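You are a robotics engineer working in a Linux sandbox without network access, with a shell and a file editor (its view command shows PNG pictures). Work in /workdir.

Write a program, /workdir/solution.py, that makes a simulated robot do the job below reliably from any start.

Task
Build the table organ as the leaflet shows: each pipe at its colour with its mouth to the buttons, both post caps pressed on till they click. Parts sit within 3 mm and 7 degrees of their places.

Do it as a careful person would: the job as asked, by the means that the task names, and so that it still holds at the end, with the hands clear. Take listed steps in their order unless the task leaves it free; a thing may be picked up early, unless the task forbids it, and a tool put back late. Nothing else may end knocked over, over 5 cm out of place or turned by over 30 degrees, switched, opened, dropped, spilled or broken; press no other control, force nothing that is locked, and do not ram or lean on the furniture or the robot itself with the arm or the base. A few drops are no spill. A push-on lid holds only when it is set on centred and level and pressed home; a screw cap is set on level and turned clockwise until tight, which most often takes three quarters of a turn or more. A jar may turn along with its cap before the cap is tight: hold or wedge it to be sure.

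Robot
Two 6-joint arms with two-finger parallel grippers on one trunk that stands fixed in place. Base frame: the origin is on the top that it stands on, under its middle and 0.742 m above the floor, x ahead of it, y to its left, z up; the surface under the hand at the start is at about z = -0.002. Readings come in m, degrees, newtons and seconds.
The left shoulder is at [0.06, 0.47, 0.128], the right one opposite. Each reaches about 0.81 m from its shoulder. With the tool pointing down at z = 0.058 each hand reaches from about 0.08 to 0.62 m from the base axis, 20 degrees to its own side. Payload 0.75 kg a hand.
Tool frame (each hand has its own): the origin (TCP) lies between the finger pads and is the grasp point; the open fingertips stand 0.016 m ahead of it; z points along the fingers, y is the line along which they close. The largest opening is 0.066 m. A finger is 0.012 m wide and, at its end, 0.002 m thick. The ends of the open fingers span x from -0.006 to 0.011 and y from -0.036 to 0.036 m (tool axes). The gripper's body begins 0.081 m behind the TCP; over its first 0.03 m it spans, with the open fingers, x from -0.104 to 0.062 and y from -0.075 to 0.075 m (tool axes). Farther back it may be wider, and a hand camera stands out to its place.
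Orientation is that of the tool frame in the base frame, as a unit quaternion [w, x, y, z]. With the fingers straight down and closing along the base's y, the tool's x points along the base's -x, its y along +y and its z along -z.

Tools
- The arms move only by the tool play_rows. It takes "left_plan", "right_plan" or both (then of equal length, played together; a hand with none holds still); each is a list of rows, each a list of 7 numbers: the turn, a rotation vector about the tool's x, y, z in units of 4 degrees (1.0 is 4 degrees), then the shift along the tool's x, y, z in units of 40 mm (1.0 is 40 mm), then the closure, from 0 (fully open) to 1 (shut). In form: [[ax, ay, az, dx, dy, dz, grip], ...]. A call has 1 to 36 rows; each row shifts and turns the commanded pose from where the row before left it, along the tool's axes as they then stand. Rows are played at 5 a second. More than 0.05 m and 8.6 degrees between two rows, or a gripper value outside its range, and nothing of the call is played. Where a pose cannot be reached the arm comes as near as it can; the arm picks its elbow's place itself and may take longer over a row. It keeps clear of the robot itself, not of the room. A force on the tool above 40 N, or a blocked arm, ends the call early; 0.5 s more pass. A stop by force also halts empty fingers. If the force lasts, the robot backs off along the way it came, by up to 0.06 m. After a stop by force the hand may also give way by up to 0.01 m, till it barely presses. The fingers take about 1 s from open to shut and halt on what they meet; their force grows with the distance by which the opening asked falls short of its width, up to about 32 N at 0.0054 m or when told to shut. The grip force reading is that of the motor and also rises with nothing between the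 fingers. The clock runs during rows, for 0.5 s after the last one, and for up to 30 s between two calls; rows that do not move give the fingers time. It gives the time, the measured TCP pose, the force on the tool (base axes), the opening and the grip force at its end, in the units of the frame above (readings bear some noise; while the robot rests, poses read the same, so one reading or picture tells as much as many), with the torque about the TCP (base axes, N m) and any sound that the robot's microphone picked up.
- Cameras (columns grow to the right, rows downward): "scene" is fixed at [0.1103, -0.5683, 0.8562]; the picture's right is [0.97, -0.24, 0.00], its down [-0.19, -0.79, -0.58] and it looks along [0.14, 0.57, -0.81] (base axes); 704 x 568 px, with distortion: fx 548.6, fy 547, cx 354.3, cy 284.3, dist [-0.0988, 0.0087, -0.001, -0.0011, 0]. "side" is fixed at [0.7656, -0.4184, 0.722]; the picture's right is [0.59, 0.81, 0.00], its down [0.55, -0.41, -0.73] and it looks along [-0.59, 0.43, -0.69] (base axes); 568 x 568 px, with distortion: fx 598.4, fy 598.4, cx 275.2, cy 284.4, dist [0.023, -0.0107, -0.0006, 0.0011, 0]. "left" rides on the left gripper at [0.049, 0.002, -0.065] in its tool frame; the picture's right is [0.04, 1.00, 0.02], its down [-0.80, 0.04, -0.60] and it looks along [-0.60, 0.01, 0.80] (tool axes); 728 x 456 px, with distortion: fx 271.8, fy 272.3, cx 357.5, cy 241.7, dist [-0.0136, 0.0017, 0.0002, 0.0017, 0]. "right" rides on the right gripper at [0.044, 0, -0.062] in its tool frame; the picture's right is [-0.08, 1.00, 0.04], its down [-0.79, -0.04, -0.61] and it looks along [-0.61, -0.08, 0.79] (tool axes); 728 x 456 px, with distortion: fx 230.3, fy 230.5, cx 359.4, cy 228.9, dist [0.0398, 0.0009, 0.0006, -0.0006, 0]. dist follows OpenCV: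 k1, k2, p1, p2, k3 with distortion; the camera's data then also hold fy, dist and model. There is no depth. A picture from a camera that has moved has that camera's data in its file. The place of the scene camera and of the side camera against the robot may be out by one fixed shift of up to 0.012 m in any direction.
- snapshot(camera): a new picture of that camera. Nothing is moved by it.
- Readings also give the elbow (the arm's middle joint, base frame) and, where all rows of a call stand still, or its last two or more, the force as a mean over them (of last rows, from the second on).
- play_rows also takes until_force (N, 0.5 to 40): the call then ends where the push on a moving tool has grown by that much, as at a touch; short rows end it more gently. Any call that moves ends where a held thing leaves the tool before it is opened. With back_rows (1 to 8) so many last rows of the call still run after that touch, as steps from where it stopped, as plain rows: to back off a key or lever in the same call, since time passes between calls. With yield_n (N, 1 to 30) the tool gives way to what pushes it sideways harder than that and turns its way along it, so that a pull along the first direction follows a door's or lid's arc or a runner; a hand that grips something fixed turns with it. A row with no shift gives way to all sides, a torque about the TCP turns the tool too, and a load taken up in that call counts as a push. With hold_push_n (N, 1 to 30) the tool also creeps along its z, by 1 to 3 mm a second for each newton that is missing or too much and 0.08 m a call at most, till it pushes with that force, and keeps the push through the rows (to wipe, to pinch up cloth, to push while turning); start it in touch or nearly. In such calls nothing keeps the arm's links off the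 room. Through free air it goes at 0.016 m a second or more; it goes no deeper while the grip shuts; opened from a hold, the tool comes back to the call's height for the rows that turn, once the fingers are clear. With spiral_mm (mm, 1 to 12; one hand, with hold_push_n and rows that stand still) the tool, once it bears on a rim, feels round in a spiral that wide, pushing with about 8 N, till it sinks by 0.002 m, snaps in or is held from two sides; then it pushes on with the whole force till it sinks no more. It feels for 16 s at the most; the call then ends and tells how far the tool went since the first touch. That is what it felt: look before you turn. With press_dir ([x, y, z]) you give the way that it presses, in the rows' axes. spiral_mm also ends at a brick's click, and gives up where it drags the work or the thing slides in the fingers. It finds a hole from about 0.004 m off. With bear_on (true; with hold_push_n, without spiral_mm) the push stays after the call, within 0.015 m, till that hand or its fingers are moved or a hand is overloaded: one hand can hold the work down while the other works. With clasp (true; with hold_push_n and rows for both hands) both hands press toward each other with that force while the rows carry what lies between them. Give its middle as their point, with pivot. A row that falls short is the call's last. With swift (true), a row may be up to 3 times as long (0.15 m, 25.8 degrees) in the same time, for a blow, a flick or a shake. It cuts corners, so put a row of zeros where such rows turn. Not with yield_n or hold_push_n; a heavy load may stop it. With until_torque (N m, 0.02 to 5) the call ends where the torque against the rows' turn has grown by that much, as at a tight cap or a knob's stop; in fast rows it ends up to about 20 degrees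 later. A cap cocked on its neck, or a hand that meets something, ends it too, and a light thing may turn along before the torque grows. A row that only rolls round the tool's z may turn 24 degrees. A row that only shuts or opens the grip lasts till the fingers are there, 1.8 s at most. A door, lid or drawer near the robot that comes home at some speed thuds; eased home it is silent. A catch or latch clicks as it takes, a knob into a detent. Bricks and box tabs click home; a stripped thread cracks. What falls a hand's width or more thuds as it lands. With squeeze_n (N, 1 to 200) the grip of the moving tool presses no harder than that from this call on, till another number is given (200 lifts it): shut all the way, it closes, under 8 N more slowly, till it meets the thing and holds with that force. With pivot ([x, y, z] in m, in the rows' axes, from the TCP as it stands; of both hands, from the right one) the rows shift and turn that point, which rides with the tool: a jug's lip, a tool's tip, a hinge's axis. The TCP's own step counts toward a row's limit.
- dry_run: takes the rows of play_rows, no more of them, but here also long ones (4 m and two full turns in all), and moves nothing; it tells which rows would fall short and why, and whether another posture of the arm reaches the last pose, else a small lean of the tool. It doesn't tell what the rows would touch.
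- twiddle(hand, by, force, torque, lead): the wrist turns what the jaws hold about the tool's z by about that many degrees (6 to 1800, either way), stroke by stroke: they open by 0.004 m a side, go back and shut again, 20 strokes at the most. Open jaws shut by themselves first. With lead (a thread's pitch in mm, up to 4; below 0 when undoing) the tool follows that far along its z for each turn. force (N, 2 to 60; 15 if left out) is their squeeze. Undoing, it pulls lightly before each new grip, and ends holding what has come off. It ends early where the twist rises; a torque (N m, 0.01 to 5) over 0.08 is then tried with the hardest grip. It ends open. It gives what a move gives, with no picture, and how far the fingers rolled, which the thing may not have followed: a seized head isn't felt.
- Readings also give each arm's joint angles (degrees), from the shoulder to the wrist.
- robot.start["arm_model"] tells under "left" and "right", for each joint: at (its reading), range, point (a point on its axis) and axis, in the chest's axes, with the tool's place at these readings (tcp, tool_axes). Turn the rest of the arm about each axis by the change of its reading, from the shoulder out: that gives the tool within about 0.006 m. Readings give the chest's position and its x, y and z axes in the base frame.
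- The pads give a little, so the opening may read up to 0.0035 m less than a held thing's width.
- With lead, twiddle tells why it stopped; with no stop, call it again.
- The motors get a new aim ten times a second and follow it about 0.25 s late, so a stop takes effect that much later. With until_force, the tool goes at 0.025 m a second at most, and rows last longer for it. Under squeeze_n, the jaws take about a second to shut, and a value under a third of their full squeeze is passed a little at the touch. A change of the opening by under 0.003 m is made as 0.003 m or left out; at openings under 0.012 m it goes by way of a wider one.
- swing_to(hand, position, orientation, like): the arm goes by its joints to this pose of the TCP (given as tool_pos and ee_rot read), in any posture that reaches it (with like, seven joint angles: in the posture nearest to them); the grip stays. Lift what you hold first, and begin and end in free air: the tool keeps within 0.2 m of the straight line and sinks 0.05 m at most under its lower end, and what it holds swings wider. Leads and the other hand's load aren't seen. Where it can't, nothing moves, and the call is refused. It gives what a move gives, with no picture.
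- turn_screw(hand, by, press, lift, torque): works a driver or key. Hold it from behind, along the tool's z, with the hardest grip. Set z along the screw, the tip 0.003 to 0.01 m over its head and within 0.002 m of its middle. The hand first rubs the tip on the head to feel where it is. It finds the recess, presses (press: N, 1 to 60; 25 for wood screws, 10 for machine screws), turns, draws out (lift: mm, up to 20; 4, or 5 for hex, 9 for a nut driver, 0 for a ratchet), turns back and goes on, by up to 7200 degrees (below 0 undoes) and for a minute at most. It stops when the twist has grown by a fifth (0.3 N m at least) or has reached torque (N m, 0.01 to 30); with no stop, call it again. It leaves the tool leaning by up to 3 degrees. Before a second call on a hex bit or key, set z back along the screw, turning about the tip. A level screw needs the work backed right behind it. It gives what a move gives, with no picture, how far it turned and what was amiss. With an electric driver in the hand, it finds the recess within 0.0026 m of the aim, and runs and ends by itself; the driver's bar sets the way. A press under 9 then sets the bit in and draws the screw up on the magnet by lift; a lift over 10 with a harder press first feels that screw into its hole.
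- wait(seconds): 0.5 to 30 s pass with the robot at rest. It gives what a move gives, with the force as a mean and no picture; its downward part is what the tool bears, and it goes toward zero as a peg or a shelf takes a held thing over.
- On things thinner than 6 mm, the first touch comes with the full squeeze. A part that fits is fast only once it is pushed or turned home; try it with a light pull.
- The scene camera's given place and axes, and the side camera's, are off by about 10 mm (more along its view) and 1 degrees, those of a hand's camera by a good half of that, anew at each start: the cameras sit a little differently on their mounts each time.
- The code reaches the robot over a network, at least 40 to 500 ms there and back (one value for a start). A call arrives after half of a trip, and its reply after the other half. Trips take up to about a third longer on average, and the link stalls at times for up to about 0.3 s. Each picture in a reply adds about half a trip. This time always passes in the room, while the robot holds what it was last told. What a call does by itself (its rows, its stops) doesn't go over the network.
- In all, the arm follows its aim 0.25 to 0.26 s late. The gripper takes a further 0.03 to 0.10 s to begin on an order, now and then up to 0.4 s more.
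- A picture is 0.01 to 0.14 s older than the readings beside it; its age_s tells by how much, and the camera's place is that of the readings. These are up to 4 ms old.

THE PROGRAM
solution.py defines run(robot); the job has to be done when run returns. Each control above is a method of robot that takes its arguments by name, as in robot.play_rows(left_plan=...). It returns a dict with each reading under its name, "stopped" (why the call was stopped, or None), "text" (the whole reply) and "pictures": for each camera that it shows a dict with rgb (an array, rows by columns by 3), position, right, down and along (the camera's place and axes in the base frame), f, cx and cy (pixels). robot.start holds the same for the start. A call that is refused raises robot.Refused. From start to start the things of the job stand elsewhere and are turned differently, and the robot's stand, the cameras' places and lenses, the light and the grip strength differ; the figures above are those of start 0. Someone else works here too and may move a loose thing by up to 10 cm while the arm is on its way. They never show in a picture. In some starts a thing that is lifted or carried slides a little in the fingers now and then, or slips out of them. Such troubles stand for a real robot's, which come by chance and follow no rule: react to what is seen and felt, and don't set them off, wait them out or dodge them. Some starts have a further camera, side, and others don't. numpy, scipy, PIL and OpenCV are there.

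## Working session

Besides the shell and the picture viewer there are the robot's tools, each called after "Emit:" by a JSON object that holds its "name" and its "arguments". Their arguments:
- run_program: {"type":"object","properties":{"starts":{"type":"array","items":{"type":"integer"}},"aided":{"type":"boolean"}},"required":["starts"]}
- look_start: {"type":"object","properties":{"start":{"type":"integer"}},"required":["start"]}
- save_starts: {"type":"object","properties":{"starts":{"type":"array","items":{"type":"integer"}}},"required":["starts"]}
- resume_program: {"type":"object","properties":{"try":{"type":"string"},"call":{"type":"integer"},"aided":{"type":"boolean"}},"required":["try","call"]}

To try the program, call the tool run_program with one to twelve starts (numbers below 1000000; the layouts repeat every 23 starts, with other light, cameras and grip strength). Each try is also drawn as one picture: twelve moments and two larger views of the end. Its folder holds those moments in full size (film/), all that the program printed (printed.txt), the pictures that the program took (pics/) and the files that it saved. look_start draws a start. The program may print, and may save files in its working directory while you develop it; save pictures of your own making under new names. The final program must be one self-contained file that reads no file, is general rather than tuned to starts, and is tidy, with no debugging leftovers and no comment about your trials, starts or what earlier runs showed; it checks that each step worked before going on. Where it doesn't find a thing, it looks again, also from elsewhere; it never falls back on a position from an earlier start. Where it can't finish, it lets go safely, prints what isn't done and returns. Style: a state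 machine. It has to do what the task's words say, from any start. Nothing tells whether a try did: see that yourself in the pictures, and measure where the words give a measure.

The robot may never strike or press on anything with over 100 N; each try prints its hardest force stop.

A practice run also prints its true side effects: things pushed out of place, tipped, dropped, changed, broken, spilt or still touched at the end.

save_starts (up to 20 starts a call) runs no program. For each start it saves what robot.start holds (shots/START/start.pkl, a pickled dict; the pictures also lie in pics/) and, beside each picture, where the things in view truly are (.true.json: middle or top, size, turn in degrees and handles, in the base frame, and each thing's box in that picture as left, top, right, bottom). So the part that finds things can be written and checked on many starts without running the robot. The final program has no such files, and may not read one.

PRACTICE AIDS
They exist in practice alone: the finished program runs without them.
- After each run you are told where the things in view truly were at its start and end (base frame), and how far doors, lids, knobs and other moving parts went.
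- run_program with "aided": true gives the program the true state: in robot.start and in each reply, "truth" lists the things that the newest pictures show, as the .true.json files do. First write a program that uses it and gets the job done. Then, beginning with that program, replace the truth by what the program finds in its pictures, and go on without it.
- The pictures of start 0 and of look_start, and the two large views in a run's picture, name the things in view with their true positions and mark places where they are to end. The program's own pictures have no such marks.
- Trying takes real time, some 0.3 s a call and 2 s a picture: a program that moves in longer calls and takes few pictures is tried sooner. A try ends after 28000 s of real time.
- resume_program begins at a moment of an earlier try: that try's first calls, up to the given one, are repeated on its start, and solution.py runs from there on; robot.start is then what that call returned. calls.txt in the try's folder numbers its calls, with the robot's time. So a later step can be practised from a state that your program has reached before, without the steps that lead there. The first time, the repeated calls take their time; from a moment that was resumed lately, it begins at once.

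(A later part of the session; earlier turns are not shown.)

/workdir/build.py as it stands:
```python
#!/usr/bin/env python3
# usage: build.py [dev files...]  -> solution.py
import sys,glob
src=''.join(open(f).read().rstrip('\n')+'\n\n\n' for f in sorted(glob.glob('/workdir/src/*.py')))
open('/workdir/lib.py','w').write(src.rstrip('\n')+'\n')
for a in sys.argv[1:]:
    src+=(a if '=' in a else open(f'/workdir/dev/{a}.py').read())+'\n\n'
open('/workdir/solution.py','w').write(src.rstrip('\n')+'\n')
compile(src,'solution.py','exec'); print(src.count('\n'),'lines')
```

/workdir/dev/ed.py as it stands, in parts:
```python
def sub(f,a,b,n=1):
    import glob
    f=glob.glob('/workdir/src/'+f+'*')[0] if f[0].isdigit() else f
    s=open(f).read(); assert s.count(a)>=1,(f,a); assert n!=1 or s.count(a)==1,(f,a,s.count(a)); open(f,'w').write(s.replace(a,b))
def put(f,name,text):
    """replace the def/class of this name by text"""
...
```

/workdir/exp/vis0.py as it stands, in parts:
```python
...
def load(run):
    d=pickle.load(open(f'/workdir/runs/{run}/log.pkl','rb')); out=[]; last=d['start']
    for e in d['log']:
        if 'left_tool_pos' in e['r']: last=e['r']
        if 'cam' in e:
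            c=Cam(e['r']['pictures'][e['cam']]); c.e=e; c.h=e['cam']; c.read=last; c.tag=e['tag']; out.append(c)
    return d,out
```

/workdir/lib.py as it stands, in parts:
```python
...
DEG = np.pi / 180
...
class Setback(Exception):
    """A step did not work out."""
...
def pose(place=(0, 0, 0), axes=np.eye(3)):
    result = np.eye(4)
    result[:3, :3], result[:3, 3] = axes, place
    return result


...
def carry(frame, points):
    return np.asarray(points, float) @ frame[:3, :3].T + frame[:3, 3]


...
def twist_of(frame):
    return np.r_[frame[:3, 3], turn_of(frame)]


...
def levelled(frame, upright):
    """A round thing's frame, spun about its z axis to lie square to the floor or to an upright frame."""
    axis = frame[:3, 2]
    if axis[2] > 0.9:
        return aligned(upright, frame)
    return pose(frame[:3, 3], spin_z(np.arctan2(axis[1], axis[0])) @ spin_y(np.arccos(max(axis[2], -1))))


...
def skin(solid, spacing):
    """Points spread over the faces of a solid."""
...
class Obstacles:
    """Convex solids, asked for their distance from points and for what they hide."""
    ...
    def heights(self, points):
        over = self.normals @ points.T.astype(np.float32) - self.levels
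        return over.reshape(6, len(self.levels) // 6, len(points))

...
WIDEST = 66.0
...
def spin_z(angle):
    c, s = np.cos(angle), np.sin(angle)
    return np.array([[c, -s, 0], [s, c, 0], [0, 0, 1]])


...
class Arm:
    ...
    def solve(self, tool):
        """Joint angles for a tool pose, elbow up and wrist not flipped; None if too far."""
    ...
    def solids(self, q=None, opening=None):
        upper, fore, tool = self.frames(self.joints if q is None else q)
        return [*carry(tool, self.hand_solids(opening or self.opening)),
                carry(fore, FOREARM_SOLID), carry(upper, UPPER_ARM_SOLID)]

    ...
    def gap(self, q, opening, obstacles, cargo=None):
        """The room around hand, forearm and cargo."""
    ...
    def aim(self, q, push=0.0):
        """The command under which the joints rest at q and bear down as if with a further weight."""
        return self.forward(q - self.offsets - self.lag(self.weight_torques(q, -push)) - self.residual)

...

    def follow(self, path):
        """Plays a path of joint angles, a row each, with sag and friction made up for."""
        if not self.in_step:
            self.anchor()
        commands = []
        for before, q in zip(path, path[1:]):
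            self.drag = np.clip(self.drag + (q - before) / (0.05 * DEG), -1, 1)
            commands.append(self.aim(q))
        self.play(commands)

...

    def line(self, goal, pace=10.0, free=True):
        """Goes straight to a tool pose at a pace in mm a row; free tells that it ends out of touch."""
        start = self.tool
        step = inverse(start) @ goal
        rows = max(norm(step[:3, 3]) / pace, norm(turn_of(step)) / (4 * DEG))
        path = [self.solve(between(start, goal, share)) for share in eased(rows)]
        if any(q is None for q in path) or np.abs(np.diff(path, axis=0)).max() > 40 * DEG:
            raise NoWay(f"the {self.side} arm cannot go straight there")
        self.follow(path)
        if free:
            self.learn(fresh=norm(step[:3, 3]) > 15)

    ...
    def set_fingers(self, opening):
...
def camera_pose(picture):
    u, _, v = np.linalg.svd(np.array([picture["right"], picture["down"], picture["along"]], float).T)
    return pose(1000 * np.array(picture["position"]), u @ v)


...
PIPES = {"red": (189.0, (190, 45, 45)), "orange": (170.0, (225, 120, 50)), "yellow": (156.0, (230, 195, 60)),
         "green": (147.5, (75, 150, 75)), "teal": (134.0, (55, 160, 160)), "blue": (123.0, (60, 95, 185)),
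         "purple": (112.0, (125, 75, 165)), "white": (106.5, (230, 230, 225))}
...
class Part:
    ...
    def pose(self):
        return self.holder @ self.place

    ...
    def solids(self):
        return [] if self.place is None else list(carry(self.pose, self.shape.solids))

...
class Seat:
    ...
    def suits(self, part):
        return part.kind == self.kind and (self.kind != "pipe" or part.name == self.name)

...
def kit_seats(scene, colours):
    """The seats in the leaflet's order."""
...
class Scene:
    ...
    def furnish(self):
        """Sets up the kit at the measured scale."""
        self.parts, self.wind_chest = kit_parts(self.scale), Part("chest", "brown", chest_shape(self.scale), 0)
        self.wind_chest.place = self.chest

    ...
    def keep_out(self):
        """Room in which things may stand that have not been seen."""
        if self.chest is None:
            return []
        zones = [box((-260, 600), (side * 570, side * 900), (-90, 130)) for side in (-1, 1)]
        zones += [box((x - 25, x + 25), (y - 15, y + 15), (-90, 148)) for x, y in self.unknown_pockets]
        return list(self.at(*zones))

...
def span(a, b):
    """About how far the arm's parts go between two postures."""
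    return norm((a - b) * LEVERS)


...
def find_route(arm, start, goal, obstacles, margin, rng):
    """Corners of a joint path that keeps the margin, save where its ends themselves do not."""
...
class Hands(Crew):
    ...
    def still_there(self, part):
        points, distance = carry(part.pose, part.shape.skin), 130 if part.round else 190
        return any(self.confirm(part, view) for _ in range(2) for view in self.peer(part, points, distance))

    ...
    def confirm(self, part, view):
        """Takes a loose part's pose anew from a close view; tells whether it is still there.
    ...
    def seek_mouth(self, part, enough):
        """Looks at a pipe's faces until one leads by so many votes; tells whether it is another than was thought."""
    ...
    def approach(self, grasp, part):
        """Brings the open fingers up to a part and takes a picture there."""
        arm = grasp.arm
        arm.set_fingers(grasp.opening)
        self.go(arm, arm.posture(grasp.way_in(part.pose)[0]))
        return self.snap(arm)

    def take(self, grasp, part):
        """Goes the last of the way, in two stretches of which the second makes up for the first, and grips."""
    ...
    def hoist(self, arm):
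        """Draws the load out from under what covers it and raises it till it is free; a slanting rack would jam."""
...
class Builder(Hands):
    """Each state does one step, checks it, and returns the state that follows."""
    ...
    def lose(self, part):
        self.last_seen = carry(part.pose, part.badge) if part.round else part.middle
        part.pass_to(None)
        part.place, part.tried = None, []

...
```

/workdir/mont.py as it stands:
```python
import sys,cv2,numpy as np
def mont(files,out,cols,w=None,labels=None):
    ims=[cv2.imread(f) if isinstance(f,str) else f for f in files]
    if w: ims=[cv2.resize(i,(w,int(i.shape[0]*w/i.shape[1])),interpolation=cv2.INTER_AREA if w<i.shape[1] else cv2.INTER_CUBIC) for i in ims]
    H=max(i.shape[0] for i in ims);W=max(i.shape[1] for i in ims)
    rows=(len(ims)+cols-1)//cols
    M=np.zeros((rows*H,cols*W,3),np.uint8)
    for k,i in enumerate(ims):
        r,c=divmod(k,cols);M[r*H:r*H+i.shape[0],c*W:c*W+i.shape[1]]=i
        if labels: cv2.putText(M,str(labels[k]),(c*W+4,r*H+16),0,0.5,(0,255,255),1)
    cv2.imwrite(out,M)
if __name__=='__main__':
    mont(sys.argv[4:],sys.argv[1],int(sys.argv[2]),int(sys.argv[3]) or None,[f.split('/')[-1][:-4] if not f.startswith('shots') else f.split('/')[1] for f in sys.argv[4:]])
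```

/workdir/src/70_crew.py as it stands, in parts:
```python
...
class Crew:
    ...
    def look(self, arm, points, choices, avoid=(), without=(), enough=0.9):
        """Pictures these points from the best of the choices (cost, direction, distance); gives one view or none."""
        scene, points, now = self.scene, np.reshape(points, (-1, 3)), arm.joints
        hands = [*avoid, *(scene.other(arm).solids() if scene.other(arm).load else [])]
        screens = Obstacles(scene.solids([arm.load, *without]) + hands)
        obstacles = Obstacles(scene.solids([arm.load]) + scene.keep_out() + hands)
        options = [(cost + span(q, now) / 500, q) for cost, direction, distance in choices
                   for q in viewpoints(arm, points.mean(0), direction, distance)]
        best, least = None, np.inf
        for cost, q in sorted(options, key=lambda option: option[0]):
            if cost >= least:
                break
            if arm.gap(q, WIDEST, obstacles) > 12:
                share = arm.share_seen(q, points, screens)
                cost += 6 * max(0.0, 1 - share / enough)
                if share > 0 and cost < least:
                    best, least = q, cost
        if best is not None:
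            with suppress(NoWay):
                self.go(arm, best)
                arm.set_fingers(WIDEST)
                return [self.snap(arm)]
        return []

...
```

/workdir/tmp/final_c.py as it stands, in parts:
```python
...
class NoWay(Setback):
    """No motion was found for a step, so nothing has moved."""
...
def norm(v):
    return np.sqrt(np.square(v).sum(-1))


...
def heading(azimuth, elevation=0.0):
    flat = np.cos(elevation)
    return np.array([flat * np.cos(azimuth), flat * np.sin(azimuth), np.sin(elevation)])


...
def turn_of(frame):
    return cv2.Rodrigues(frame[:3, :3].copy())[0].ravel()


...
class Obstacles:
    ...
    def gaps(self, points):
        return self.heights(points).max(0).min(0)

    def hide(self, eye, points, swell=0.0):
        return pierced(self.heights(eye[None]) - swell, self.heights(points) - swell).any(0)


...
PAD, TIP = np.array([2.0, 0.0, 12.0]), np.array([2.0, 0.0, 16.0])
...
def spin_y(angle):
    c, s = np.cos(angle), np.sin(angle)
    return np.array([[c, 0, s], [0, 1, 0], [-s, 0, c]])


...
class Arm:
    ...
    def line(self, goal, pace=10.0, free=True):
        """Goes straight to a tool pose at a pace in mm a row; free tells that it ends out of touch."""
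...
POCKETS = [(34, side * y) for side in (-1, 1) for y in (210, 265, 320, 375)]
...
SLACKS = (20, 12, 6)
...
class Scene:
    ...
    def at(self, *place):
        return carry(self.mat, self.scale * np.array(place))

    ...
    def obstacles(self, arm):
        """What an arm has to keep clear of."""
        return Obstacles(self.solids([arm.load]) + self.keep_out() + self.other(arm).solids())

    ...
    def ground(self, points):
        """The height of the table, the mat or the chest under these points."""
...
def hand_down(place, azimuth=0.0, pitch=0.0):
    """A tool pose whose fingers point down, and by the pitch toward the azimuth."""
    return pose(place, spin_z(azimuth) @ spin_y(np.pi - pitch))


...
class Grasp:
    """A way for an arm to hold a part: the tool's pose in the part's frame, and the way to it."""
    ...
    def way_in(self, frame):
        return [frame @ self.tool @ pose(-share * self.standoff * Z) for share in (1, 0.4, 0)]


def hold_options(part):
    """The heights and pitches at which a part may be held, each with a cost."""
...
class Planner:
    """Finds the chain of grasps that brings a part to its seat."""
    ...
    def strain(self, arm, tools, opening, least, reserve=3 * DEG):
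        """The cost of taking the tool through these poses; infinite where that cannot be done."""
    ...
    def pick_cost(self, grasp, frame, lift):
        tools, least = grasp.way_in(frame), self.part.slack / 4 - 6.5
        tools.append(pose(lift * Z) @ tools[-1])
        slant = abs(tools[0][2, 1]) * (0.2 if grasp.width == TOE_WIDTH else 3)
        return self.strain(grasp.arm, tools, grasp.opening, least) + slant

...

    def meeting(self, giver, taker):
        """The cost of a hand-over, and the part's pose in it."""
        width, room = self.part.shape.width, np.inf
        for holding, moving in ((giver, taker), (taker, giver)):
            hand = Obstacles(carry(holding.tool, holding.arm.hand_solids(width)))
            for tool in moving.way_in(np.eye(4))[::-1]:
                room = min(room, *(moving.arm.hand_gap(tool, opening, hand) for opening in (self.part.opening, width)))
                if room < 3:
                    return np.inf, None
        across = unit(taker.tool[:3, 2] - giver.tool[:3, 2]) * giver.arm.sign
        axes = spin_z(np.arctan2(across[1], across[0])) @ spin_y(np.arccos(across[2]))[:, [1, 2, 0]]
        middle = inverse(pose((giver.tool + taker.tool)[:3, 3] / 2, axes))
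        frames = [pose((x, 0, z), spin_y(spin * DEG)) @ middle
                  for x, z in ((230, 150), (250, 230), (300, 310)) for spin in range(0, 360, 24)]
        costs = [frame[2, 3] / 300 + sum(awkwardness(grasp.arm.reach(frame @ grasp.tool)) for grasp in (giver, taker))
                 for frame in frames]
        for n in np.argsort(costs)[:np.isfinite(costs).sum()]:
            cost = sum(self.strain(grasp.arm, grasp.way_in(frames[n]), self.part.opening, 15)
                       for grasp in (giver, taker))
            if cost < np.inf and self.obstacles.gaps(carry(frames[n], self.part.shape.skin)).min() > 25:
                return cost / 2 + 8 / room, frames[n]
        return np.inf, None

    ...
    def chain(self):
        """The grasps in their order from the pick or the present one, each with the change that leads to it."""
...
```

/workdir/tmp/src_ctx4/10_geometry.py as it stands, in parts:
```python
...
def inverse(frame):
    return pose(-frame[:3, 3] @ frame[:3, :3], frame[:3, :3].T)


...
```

```bash
cd /workdir; cat > dev/k138.py <<'E'
from lib import *
import pickle,json
np.set_printoptions(precision=1,suppress=True,linewidth=200)
S=pickle.load(open('/workdir/shots/138/start.pkl','rb'))
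class R:
    start=S; Refused=KeyError
    def wait(s,**k): return S
    def snapshot(s,**k): return S
b=Builder(R()); sc=b.scene; sc.scale=0.93
sc.chest=pose((347,-16,5+44*.93),spin_z(5.3*DEG)); sc.furnish(); sc.unknown_pockets=[]
b.seats=kit_seats(sc,list(PIPES)); b.calibration.count=lambda a:12
for seat in b.seats[:10]:
    p=next(p for p in sc.parts if not p.seat and seat.suits(p)); p.place=seat.frame; p.seat=seat; seat.part=p
white=sc.parts[8]; white.place=pose((393,-178,5),spin_z(2*DEG))
for p,xy in zip(sc.parts[11:],[(216,301),(257,171),(267,297),(280,-235),(283,-329),(293,224),(323,-183),(320,-400)]): p.place=pose((*xy,5))
arm=b.arms[1]
def q_of(n):
    j=json.load(open(f'/workdir/runs/037_start138/pics/{n}_right.json')); return arm.solve(camera_pose(j)@inverse(arm.mount))
if __name__=='__main__':
    S['right_opening']=white.ajar/1000
    obs=Obstacles(sc.solids()+sc.keep_out()); W=Obstacles(white.solids); dense=carry(white.pose,np.vstack([skin(s,3) for s in white.shape.solids]))
    def true_gap(q,op):
        h=Obstacles(arm.solids(q,op)).heights(dense).max(0).min(1); return h.min().round(1),h.argmin()
    for n in (614,621,627,631):
        q=q_of(n); print(n,q/DEG,arm.gap(q,white.ajar,obs),arm.gap(q,white.ajar,W),true_gap(q,white.ajar),true_gap(q,66))
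    for seed in range(12):
        r=find_route(arm,q_of(627),q_of(631),obs,17,np.random.default_rng(seed))
        if not r: print('none'); continue
        path=np.vstack([np.linspace(a,c,80) for a,c in zip(r,r[1:])])
        g=[true_gap(q,white.ajar) for q in path]; k=np.argmin([x[0] for x in g])
        print(seed,len(r),g[k],k,[round(span(a,c)) for a,c in zip(r,r[1:])])
E
./py dev/k138.py
```

```text
614 [  31.5   14.3  113.7   86.3   54.3 -119.9] -3.636016845703125 4.4853515625 (np.float32(14.6), np.int64(10)) (np.float32(14.6), np.int64(10))
621 [  31.7   14.4  116.5   91.4   53.1 -124.4] -3.067535400390625 8.505302429199219 (np.float32(11.1), np.int64(1)) (np.float32(11.1), np.int64(1))
627 [  26.7   10.2  119.3   87.4   57.  -122.9] 7.5612646484375 14.503005185375878 (np.float32(19.3), np.int64(2)) (np.float32(19.3), np.int64(2))
631 [  36.3   30.9   69.4   10.9   91.4 -144. ] -2.6256103515625 -2.6256103515625 (np.float32(-2.7), np.int64(3)) (np.float32(11.0), np.int64(3))
0 4 (np.float32(-2.7), np.int64(3)) 239 [48, 592, 205]
1 4 (np.float32(-2.7), np.int64(3)) 239 [172, 472, 123]
2 4 (np.float32(-2.7), np.int64(3)) 239 [59, 461, 56]
3 4 (np.float32(-2.7), np.int64(3)) 239 [124, 451, 69]
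4 4 (np.float32(-2.7), np.int64(3)) 239 [57, 468, 70]
5 4 (np.float32(-2.7), np.int64(3)) 239 [85, 452, 53]
6 4 (np.float32(-2.7), np.int64(3)) 239 [97, 482, 99]
7 4 (np.float32(-2.7), np.int64(3)) 239 [77, 609, 231]
8 4 (np.float32(-2.7), np.int64(3)) 239 [151, 462, 104]
9 4 (np.float32(-2.7), np.int64(3)) 239 [149, 650, 303]
10 4 (np.float32(-2.7), np.int64(3)) 239 [66, 630, 248]
11 4 (np.float32(-2.7), np.int64(3)) 239 [50, 466, 64]
```

```bash
cd /workdir; cp -r src tmp/src_c; cat dev/ed.py; ./py - <<'E'
from ed import *
import inspect
s=open('/workdir/src/70_crew.py').read()
s=s.replace("            if arm.gap(q, WIDEST, obstacles) > 12:\n","            if all(arm.gap(q, opening, obstacles) > 12 for opening in (WIDEST, arm.opening, 0)):\n")
open('/workdir/src/70_crew.py','w').write(s)
E
diff -r src tmp/src_c; cat dev/wall.py dev/drop.py; cat dev/trace.py | sed -n '1,21p;48,200p'; cat dev/rec.py
```

```text
def sub(f,a,b,n=1):
    import glob
    f=glob.glob('/workdir/src/'+f+'*')[0] if f[0].isdigit() else f
    s=open(f).read(); assert s.count(a)>=1,(f,a); assert n!=1 or s.count(a)==1,(f,a,s.count(a)); open(f,'w').write(s.replace(a,b))
def put(f,name,text):
    """replace the def/class of this name by text"""
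    import glob,re
    f=glob.glob('/workdir/src/'+f+'*')[0] if f[0].isdigit() else f
    L=open(f).read().split('\n'); hits=[i for i,l in enumerate(L) if re.match(r'\s*(def|class) '+name+r'\b',l)]; assert len(hits)==1,(name,hits)
    i=hits[0]; ind=len(L[i])-len(L[i].lstrip()); j=i+1
    while j<len(L) and (not L[j].strip() or len(L[j])-len(L[j].lstrip())>ind): j+=1
    while not L[j-1].strip(): j-=1
    if not text:
        while L[i-1].strip().startswith('@'): i-=1
        while j<len(L)-1 and not L[j].strip(): j+=1
    open(f,'w').write('\n'.join(L[:i]+(text.strip('\n').split('\n') if text else [])+L[j:]))
diff -r src/70_crew.py tmp/src_c/70_crew.py
62c62
<             if all(arm.gap(q, opening, obstacles) > 12 for opening in (WIDEST, arm.opening, 0)):
---
>             if arm.gap(q, WIDEST, obstacles) > 12:
# practice only: leaves each pipe once lying against the chest's front, or on the chest against the pipe row
_plan=Builder.plan; LEFT=[]
def plan(s):
    p,sc=s.part,s.scene
    if p.kind!='pipe' or p in LEFT: return _plan(s)
    s.view_in_hand(p); pl=Planner(sc,p,s.seat); arm=p.carrier; O=[]
    x,z0=[(-105,-24),(-108,-24),(-115,-24),(-105,-24),(-105,-24),(-36,14),(-105,-24),(-120,-24)][len(LEFT)]
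    for z in range(z0,z0+60,6):
        for y,sense,roll in itertools.product((-70,0,70),(-1,1),range(4)):
            f=sc.chest@pose(sc.scale*np.array([x,y,z]),spin_z(sense*np.pi/2)@spin_y(np.pi/2)@spin_z(roll*np.pi/2))@pose(-p.shape.middle)
            O.append((pl.strain(arm,pl.held.way_in(f)+[pose(70*Z)@f@pl.held.tool],26,-1)+s.rng.uniform(0,1),f))
        c,f=min(O,key=lambda o:o[0])
        if c<np.inf: break
    else: return _plan(s)
    LEFT.append(p); s.goal=f
    s.go(arm,arm.posture(s.tool_for(70))); arm.line(s.tool_for(10),8); arm.line(s.tool_for(0),4)
    log('DROP',p.name,loc(s,p.pose),p.pose[:3,2]); arm.set_fingers(25); arm.set_fingers(0)
    raise Setback('left by the wall')
Builder.plan=plan
# practice only: lets go of carried parts at random moments to exercise the recovery states
_main=main
def main(robot):
    rng=np.random.default_rng(int(abs(robot.start['left_tool_pos'][0])*1e4)+globals().get('SEED',0))
    span_={'rack':35,'cap':70,'pipe':420,'button':300}
    due={k:sorted(rng.integers(globals().get('FROM',2),span_[k]*globals().get('SPAN',1),DROPS.count(k[0]))) for k in span_}; count=dict.fromkeys(span_,0); arms={}
    init=Arm.__init__
    def init2(s,link,side): init(s,link,side); arms[side]=s
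    Arm.__init__=init2
    call=Link.call
    def call2(s,control,**k):
        if control=='play_rows' and len(k)==1:
            (key,rows),=k.items(); arm=arms[key[:-5]]; p=arm.load
            if p and rows[0][6]==1 and np.abs(np.array(rows)[:,:6]).max()>0:
                n=due[p.kind][0]-count[p.kind] if due[p.kind] else 99; count[p.kind]+=len(rows)
                if n<len(rows):
                    due[p.kind].pop(0); g=1-(p.shape.width+4)/66
                    call(s,control,**{key:rows[:max(n,1)]})
                    log('DROP',p.name,'at',carry(inverse(B[0].scene.chest),p.middle)/B[0].scene.scale,p.pose[:3,2])
                    call(s,control,**{key:[[0]*6+[g]]*3}); call(s,control,**{key:[[0]*6+[1]]*2})
                    return 'the held thing left the tool'
        return call(s,control,**k)
    Link.call=call2
    B=[]; wrap(Builder,'work',before=B.append)
    _main(robot)
def wrap(cls,name,after=None,before=None):
    f=getattr(cls,name)
    def g(*a,**k):
        b=before(*a,**k) if before else None
        try: r=f(*a,**k)
        except Setback as e:
            if not hasattr(e,'seen'): e.seen=1; log('SETBACK',name,e)
            raise
        if after: after(r,b,*a,**k)
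        return r
    g.__name__=name; setattr(cls,name,g)
def tw(f): t=twist_of(f); return np.r_[t[:3],t[3:]/DEG]
def gd(g):
    z=g.tool[:3,2]; return '%s(h%.0f p%.0f a%.0f)'%(g.arm.side[0],carry(g.tool,PAD)[2],np.arccos(np.clip(-z[2],-1,1))/DEG*(1 if g.tool[2,0]<=0 else -1),np.arctan2(-g.tool[0,1],g.tool[1,1])/DEG)
FITS=open('fits.pkl','wb'); STATES=open('states.pkl','wb')
def keep(tag,part,view,frame,support,scene): pickle.dump((tag,part.name,view.p,frame,support,np.float32(scene.solids([part]))),FITS); FITS.flush()
def snapstate(b):
    sc=b.scene; ix=lambda L,o:None if o is None else L.index(o)
    return dict(n=Rec.n,pics=Rec.pics,chest=sc.chest,slide=sc.slide,scale=sc.scale,pockets=sc.unknown_pockets,order=b.calibration.order,
      arms=[{k:(v if k!='palette' else {n:[np.median(s,0)] for n,s in v.items()}) if k!='lags' else v[-40:] for k,v in a.__dict__.items() if k not in('link','load','camera_skin')} for a in b.arms],
      parts=[(p.place,ix(b.arms,p.carrier),p.seat and p.seat.name,p.votes) for p in sc.parts],seat=b.seat and b.seat.name,last=b.last_seen,part=ix(sc.parts,b.part),goal=b.goal,homes={x.name:x.home for x in b.seats})
wrap(Hands,'confirm',_conf,lambda s,p,v:(p.middle,p.pose))
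def rel(seat,f):
    e=inverse(seat.frame)@f; return np.r_[carry(e,seat.lead)-seat.lead-seat.entry*Z,e[:2,2]/DEG,(np.arctan2(e[1,0]-e[0,1],e[0,0]+e[1,1])/DEG+90)%180-90]
def _meas(r,b,s,p,v,lm=None):
    seat=p.seat or s.seat
    if lm and r: log('measure','own' if v.arm is p.carrier else v.arm.side[0],rel(seat,p.pose),'d',(rel(seat,p.holder@p.clues[v.arm][0])-rel(seat,p.pose))[:3],'doubt',norm(p.doubt(seat.lead)))
    elif not r: log('measure',v.arm.side,'FAILED')
wrap(Hands,'measure',_meas)
wrap(Arm,'line',lambda r,b,s,goal,*a,**k:log('  line',s.side[0],'%.0f'%norm((goal-b)[:3,3]),'err(tool)',tw(inverse(goal)@s.tool)),lambda s,*a,**k:s.tool)
wrap(Hands,'seek_mouth',lambda r,b,s,p,e:p.kind=='pipe' and log('mouth',r,b,p.votes),lambda s,p,e:p.votes.copy())
wrap(Scene,'shift',lambda r,b,s,m:log('board',tw(inverse(b)@s.chest)),lambda s,m:s.chest)
wrap(Arm,'feel',lambda r,b,s:log('feel moved',(s.tool-b)[:3,3],r),lambda s:s.tool)
FORCES=[]
wrap(Arm,'play',lambda r,b,s,c:FORCES.append(s.link.state[s.side+'_force']))
wrap(Arm,'press',lambda r,b,s,f:log('press',r,len(FORCES),max(FORCES,key=lambda f:f[2]),'moved',(s.tool-b)[:3,3]),lambda s,*a:FORCES.clear() or s.tool)
wrap(Arm,'travel',lambda r,b,s,c:log('  travel',s.side[0],len(c),(c[-1]/DEG).round(),'err',(s.tool-s.forward(c[-1]))[:3,3]))
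wrap(Arm,'set_fingers',lambda r,b,s,o:o==0 and log('grip',s.side[0],s.opening))
def main(robot):
    b=Builder(robot)
    if 'RESUME' in globals():
        import base64,zlib
        restore(b,pickle.loads(zlib.decompress(base64.b64decode(RESUME)))); b.calibrate=b.choose
    if 'ORDER' in globals():
        ch=b.choose
        def choose(): b.seats.sort(key=lambda s:ORDER.index(s.kind[0]) if s.kind[0] in ORDER else 9); [setattr(s,'steps',999) for s in b.seats if s.kind[0] not in ORDER or s.name in globals().get('SKIP','')]; return ch()
        b.choose=choose
        if 'RESUME' in globals(): b.calibrate=choose
    if 'PAT' in globals(): Builder.PATIENCE=PAT
    b.work()
import pickle, traceback, time, sys
LOG=[]
def log(*a):
    s=' '.join(np.array2string(x,precision=2,suppress_small=True,max_line_width=250) if isinstance(x,np.ndarray) else ('%.2f'%x if isinstance(x,(float,np.floating)) else str(x)) for x in a)
    s='%4d %6.1f p%-3d %s'%(Rec.n,Rec.t,Rec.pics,s)
    with open('log.txt','a') as f: f.write(s+'\n')
class Rec:
    n=0; t=0.0; pics=0; truth=None
    def __init__(s,robot):
        s.robot=robot; s.start=robot.start; s.Refused=robot.Refused; s.f=None if type(robot).__name__ in ('Replay','Mock') else open('calls.pkl','wb'); s.dump(('start',{},robot.start)); Rec.truth=robot.start.get('truth')
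    def dump(s,e):
        if s.f is None: return
        r=e[2]
        if isinstance(r,dict) and r.get('pictures'):
            r=dict(r); r['pictures']={k:dict(p,rgb=None,png=cv2.imencode('.png',np.asarray(p['rgb']))[1].tobytes()) for k,p in r['pictures'].items()}
        pickle.dump((e[0],e[1],r),s.f); s.f.flush()
    def __getattr__(s,name):
        def call(**k):
            Rec.n+=1
            if Rec.t>globals().get('TMAX',1e9): raise RuntimeError('time up')
            try: r=getattr(s.robot,name)(**k)
            except s.Refused as e:
                s.dump((name,k,str(e))); log('REFUSED',name,e); raise
            s.dump((name,k,r)); Rec.t=r.get('time_s') or Rec.t; Rec.pics+=name=='snapshot'; Rec.truth=r.get('truth') or Rec.truth
            if r.get('stopped'): log('STOPPED',name,r['stopped'])
            extra=[l for l in r['text'].split('\n') if not l.startswith(('left','right','chest','time_s'))]
            if extra and name!='snapshot': log('TEXT',name,' | '.join(extra)[:300])
            return r
        return call
def run(robot):
    t=time.process_time()
    try: main(Rec(robot))
    except Exception: log(traceback.format_exc()); print(traceback.format_exc()[-300:])
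    log('cpu',time.process_time()-t)
```

```bash
cd /workdir; ./py - <<'E'
from ed import *
sub('75','''    def meeting(self, giver, taker):''','''    def openness(self, point):
        """How wide the room opens over a point, up to the slope that the open fingers need."""
        heights = np.arange(15, 130, 15)
        return min((self.obstacles.gaps(point + heights[:, None] * Z) / heights).min(), 0.8)

    def shifts(self, spot):
        """The free level shifts that bring a spot of the part into more room, each with a cost, the best first."""
        part, shifts = self.part, []
        points, axis = carry(part.pose, part.shape.skin) + 6 * Z, part.pose[:3, 2]
        least = min(self.obstacles.gaps(points).min(), 0) - 3
        for turned in range(0, 360, 10):
            way = heading(turn_of(self.scene.chest)[2] + turned * DEG)
            for distance in range(10, 170, 10) if not part.round or abs(way @ axis) > 0.75 else ():
                if self.obstacles.gaps(points + distance * way).min() < least:
                    break
                gain = self.openness(spot + distance * way) - self.openness(spot)
                if gain > 0.1:
                    shifts.append((distance / 40 - 12 * gain, distance * way))
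        return sorted(shifts, key=lambda option: option[0])

    def dragging(self, rng):
        """The way to set the shut fingertips on the lying part, and the shift by which they are to draw it."""
        part, options = self.part, [(np.inf, None, None)]
        heights = {height for height, _, _ in hold_options(part)}
        for height in heights if np.ptp(carry(part.pose, part.shape.skin)[:, 2]) < 60 else ():
            spot = carry(part.pose, height * Z) + part.shape.width / 2 * Z
            shifts = self.shifts(spot)
            for arm, azimuth, pitch in itertools.product(self.scene.arms, range(0, 360, 15), range(-30, 31, 10)):
                tool = hand_down(spot, azimuth * DEG, pitch * DEG) @ pose(-TIP)
                start = self.strain(arm, [tool], 0, -2) + abs(pitch) / 20 + rng.uniform(0, self.seat.steps / 40)
                if shifts and start < np.inf:
                    touch = Grasp(arm, part, inverse(part.pose) @ tool)
                    start += self.strain(arm, touch.way_in(part.pose)[:1], touch.opening, 0) + self.screening(touch)
                    for cost, shift in shifts[::len(shifts) // 5 + 1] if start < np.inf else ():
                        tools = [pose(share * shift) @ tool for share in np.linspace(0, 1, 7)]
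                        options.append((start + cost + self.strain(arm, tools, 0, -2), touch, shift))
        cost, touch, shift = min(options, key=lambda option: option[0])
        if cost == np.inf:
            raise NoWay(f"the {part.name} cannot be taken where it is")
        return touch, shift

    def meeting(self, giver, taker):''')
put('75','picking','''
    def screening(self, grasp):
        """The cost of the part being hidden from the camera as the hand comes up to it."""
        eye = (grasp.way_in(self.part.pose)[0] @ grasp.arm.mount)[:3, 3]
        return 2 * self.obstacles.hide(eye, carry(self.part.pose, [self.part.badge, carry(grasp.tool, PAD)])).sum()

    def picking(self, grasp, lift):
        """The cost of picking the part up where it is, best in plain sight and not as was tried in vain."""
        part, tool = self.part, self.part.pose @ grasp.tool
        cost = grasp.cost + self.pick_cost(grasp, part.pose, lift)
        if cost == np.inf or self.obstacles.gaps(carry(tool, [PAD]))[0] < 0:
            return np.inf
        cost += self.screening(grasp)
        return cost + sum(4 / (1 + (norm(turn_of(inverse(tool) @ tried)) / (25 * DEG)) ** 2) for tried in part.tried)
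''')
E
python3 build.py; cp tmp/final_c.py solution.py
cat > dev/mc2.py <<'E'
# mc2.py kind n seed : which lying poses can be taken, or dragged to where they can
from k138 import *
import sys,time
kind,N,seed=sys.argv[1],int(sys.argv[2]),int(sys.argv[3]); rng=np.random.default_rng(seed)
for p in sc.parts: p.seat=None
for s in b.seats: s.part=None
nb={'button':14,'pipe':6,'cap':1,'rack':0}[kind]
for p,(x,y) in zip(sc.parts[1:9],POCKETS): p.place=pose(sc.at(x,y,-44),sc.chest[:3,:3])
for p,y in zip(sc.parts[11:],[y for _,y in POCKETS]): p.place=pose(sc.at(-76,y,-44))
for p,y in zip(sc.parts[9:11],(-300,300)): p.place=pose(sc.at(-170,y,-44))
for seat in b.seats[:nb]:
    p=next(p for p in sc.parts if not p.seat and seat.suits(p)); p.place=seat.frame; p.seat=seat; seat.part=p
b.seat=b.seats[nb]; p=next(p for p in sc.parts if not p.seat and b.seat.suits(p)); obs=Obstacles(sc.solids([p]))
loc=lambda w:carry(inverse(sc.chest),w)/sc.scale
I=np.full((900,400,3),255,np.uint8); px=lambda w:(int(loc(w)[0]+260),int(450-loc(w)[1]))
for s in sc.solids([p])[1:]: cv2.polylines(I,[cv2.convexHull(np.array([px(c) for c in s]))],True,(150,150,150))
def takeable():
    for p.slack in SLACKS:
        try: Planner(sc,p,b.seat).chain(); return True
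        except NoWay: pass
n=0; tally={}; T=[]
while n<N:
    x,y=rng.uniform(-130,103),rng.uniform(-300,300); w=sc.at(x,y,0); w[2]=sc.ground(w)+p.shape.width/2+0.3
    f=pose(w,spin_z(rng.uniform(0,6.28))@spin_y((80 if kind=='button' else 90)*DEG))@pose(-(p.shape.middle if kind=='pipe' else p.badge))
    g=lambda f:obs.gaps(carry(f,p.shape.skin)+2*Z).min()
    if g(f)<0:
        if g(f)<-12: continue
        o=[pose(d*heading(a))@f for d in range(2,21,2) for a in np.arange(8)*np.pi/4]; f=next((h for h in o if g(h)>=0),None)
        if f is None: continue
    p.pose=f; p.tried=[]
    if sc.ground(p.middle)<w[2]-p.shape.width/2-2: continue
    n+=1; r='-'
    for k in range(4):
        if takeable(): r=k; break
        t=time.time()
        try: touch,shift=Planner(sc,p,b.seat).dragging(rng)
        except NoWay: break
        finally: T.append(time.time()-t)
        cv2.arrowedLine(I,px(p.middle),px(p.middle+shift),(200,160,160)); p.pose=pose(shift)@p.pose
    tally[r]=tally.get(r,0)+1; col={'-':(0,0,255),0:(0,180,0)}.get(r,(255,0,0))
    cv2.line(I,px(f[:3,3]),px(carry(f,p.shape.length*Z)),col,2); cv2.circle(I,px(carry(f,p.badge)),4,col,-1)
print(kind,p.name,tally,'time',np.round(max(T,default=0),1)); cv2.imwrite(f'tmp/mc_{kind}{seed}.png',I)
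E
nproc; (timeout 550 ./py dev/mc2.py button 80 1 & timeout 550 ./py dev/mc2.py button 80 2 & timeout 550 ./py dev/mc2.py pipe 40 1 & timeout 550 ./py dev/mc2.py cap 60 1 & wait); python3 mont.py tmp/m.png 4 400 tmp/mc_button1.png tmp/mc_button2.png tmp/mc_pipe1.png tmp/mc_cap1.png
```

```text
2527 lines
2
pipe red pipe {0: 38, '-': 1, 1: 1} time 3.3
cap brass cap {0: 33, '-': 25, 1: 2} time 1.1
button white button {0: 50, '-': 26, 1: 4} time 1.8
button white button {0: 45, '-': 23, 1: 9, 2: 2, 3: 1} time 14.0
```

View /workdir/tmp/m.png

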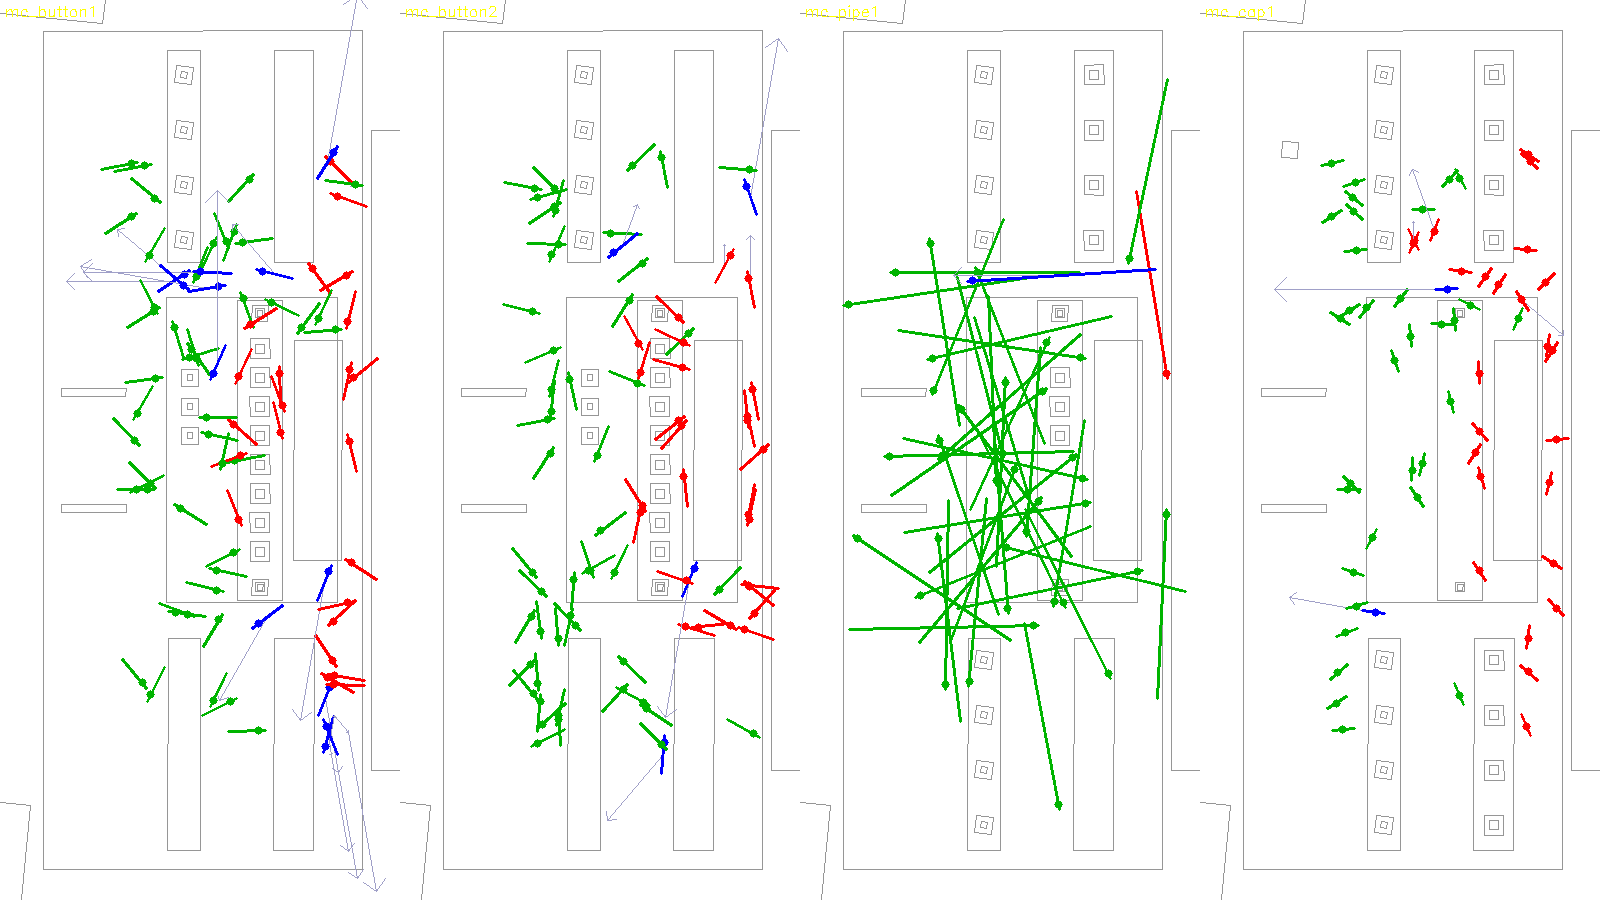

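```bash
cd /workdir; grep -n "def dragging" src/75_plan.py; grep -n "def drag" src/90_job.py; ./py - <<'E'
from ed import *
put('75','shifts','''
    def shifts(self, spot):
        """Level shifts, with their costs, that bring a spot of the part into more room without rolling it."""
        part, ground, shifts = self.part, self.scene.ground, []
        points, axis = carry(part.pose, part.shape.skin) + 6 * Z, part.pose[:3, 2]
        least = min(self.obstacles.gaps(points).min(), 0) - 3
        for way in (self.scene.chest[:3, :3] @ heading(azimuth * DEG) for azimuth in range(0, 360, 10)):
            for shift in np.outer(range(10, 170, 10), way) if not part.round or abs(way @ axis) > 0.75 else ():
                if self.obstacles.gaps(points + shift).min() < least or ground(spot + shift + 15 * way) < ground(spot):
                    break
                gain = self.openness(spot + shift) - self.openness(spot)
                if gain > 0.1:
                    shifts.append((norm(shift) / 40 - 12 * gain, shift))
        return sorted(shifts, key=lambda option: option[0])[::len(shifts) // 6 + 1]
''')
put('75','dragging','''
    def dragging(self, rng):
        """The way to set the shut fingertips on the lying part, and the shift by which they are to draw it."""
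        part, options = self.part, [(np.inf, None, None)]
        heights = {height for height, _, _ in hold_options(part)}
        for height in heights if np.ptp(carry(part.pose, part.shape.skin)[:, 2]) < 60 else ():
            spot = carry(part.pose, height * Z) + part.shape.width / 2 * Z
            shifts = self.shifts(spot)
            for arm, azimuth, pitch in itertools.product(self.scene.arms, range(0, 360, 15), range(-55, 56, 10)):
                tool = hand_down(spot, azimuth * DEG, pitch * DEG) @ pose(-TIP - 5.5 * np.sign(pitch) * X)
                if shifts and self.strain(arm, [tool], 0, -2) < np.inf:
                    touch = Grasp(arm, part, inverse(part.pose) @ tool)
                    cost = (self.strain(arm, touch.way_in(part.pose)[:1], touch.opening, 0) + self.screening(touch)
                            + abs(pitch) / 20 + rng.uniform(0, self.seat.steps / 40))
                    for effort, shift in shifts if cost < np.inf else ():
                        tools = [pose(share * shift) @ tool for share in np.linspace(0, 1, 7)]
                        options.append((cost + effort + self.strain(arm, tools, 0, -2), touch, shift))
        cost, touch, shift = min(options, key=lambda option: option[0])
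        if cost == np.inf:
            raise NoWay(f"the {part.name} cannot be taken where it is")
        return touch, shift
''')
sub('20','def follow(self, path):','def follow(self, path, push=0.0):')
sub('20','commands.append(self.aim(q))','commands.append(self.aim(q, push))')
sub('20','def line(self, goal, pace=10.0, free=True):','def line(self, goal, pace=10.0, free=True, push=0.0):')
sub('20','''        self.follow(path)
        if free:''','''        self.follow(path, push)
        if free:''')
put('90','pick','''
    def close_in(self, grasp):
        """Comes up to the part and looks at it; tells whether it lies near enough to where the grasp was planned."""
        part, planned = self.part, self.part.pose @ grasp.tool
        part.tried.append(planned)
        if not self.confirm(part, self.approach(grasp, part)):
            raise Setback(f"the {part.name} was not seen in its place")
        change = twist_of(inverse(planned) @ part.pose @ grasp.tool)
        if norm(change[:3]) > 12 or norm(change[3:]) > 15 * DEG:
            part.tried.pop()
            return False
        return True

    def pick(self):
        part = self.part
        self.seek_mouth(part, 0.35)
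        if part.round:
            part.pose = levelled(part.pose, self.scene.mat)
        for part.slack in SLACKS:
            with suppress(NoWay):
                grasp = Planner(self.scene, part, self.seat).chain()[0][0]
                break
        else:
            return self.drag
        if not self.close_in(grasp):
            return self.choose
        self.take(grasp, part)
        self.fumbles = 0
        self.hoist(grasp.arm)
        return self.plan

    def drag(self):
        """Draws a part that lies too tightly to be taken into more room, with the shut fingertips resting on it."""
        part = self.part
        self.seat.steps += 8
        touch, shift = Planner(self.scene, part, self.seat).dragging(self.rng)
        if self.close_in(touch):
            above, near, on_top = touch.way_in(part.pose)
            touch.arm.set_fingers(0)
            touch.arm.line(near, 8)
            for tool in (on_top, pose(shift) @ on_top):
                touch.arm.line(tool, 3, free=False, push=3)
            part.pose, part.views, part.tried = pose(shift) @ part.pose, [], []
            touch.arm.line(pose(shift) @ above, 5)
            if not self.still_there(part):
                self.lose(part)
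        return self.choose
''')
E
python3 build.py; cp tmp/final_c.py solution.py; awk 'length>120' lib.py
(timeout 550 ./py dev/mc2.py button 80 1 & timeout 550 ./py dev/mc2.py button 80 2 & wait); python3 mont.py tmp/m.png 4 400 tmp/mc_button1.png tmp/mc_button2.png; sed -n 1,227p src/65_find.py | grep -n -A22 "def levelled\|def tumbled_poses"
```

```text
171:    def dragging(self, rng):
2549 lines
button white button {0: 52, '-': 21, 1: 7} time 2.0
button white button {0: 50, '-': 20, 1: 10} time 1.5
77:def tumbled_poses(scene, part, view):
78-    """The ways in which a small part can rest with its badge where this view shows its colour."""
79-    pixel = patch_middle(part, view)
80-    badge = view.eye + view.rays(pixel)[0] * norm(carry(part.pose, part.badge) - view.eye)
81-    levels = scene.ground(badge) + np.array([part.shape.width / 2, part.badge[2]])[:1 if part.kind == "cap" else 2]
82-    badges = [badge] + [view.on_level(pixel, level)[0] for level in levels if abs(level - badge[2]) > 4]
83-    return [frame for near in badges if norm(near - badge) < 45 for frame in resting_poses(scene, part, near, False)]
84-
85-
86-def flat_fit(part, frame, view, screens, rng):
87-    """Fits a pipe anew from a pose that is slid along the lines of sight till a face lies on the ground."""
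88-    ends = carry(frame, [0 * Z, part.badge])
89-    toe, badge = view.on_level(view.project(ends), view.scene.ground(ends.mean(0)) + part.shape.width / 2)
90-    along = spin_z(np.arctan2(badge[1] - toe[1], badge[0] - toe[0])) @ spin_y(np.pi / 2)
91-    guesses = [pose(badge, along @ spin_z(face * np.pi / 2)) @ pose(-part.badge) for face in range(4)]
92-    guess = min(guesses, key=lambda guess: norm(turn_of(inverse(frame) @ guess)))
93-    return sight(part.shape, guess, pose(badge), leeway((3, 3, 1.5), (0.7, 0.7, 2)), view, screens, rng)
94-
95-
96-def on_post(scene, frame):
97-    """A pose of the rack, shifted by the least that puts one of its ends on a post."""
98-    ends = scene.scale * POST_Y * np.array([Y, -Y])
99-    shifts = np.vstack(carry(scene.chest, ends)[:, None] - carry(frame, ends)) * (1, 1, 0)
```

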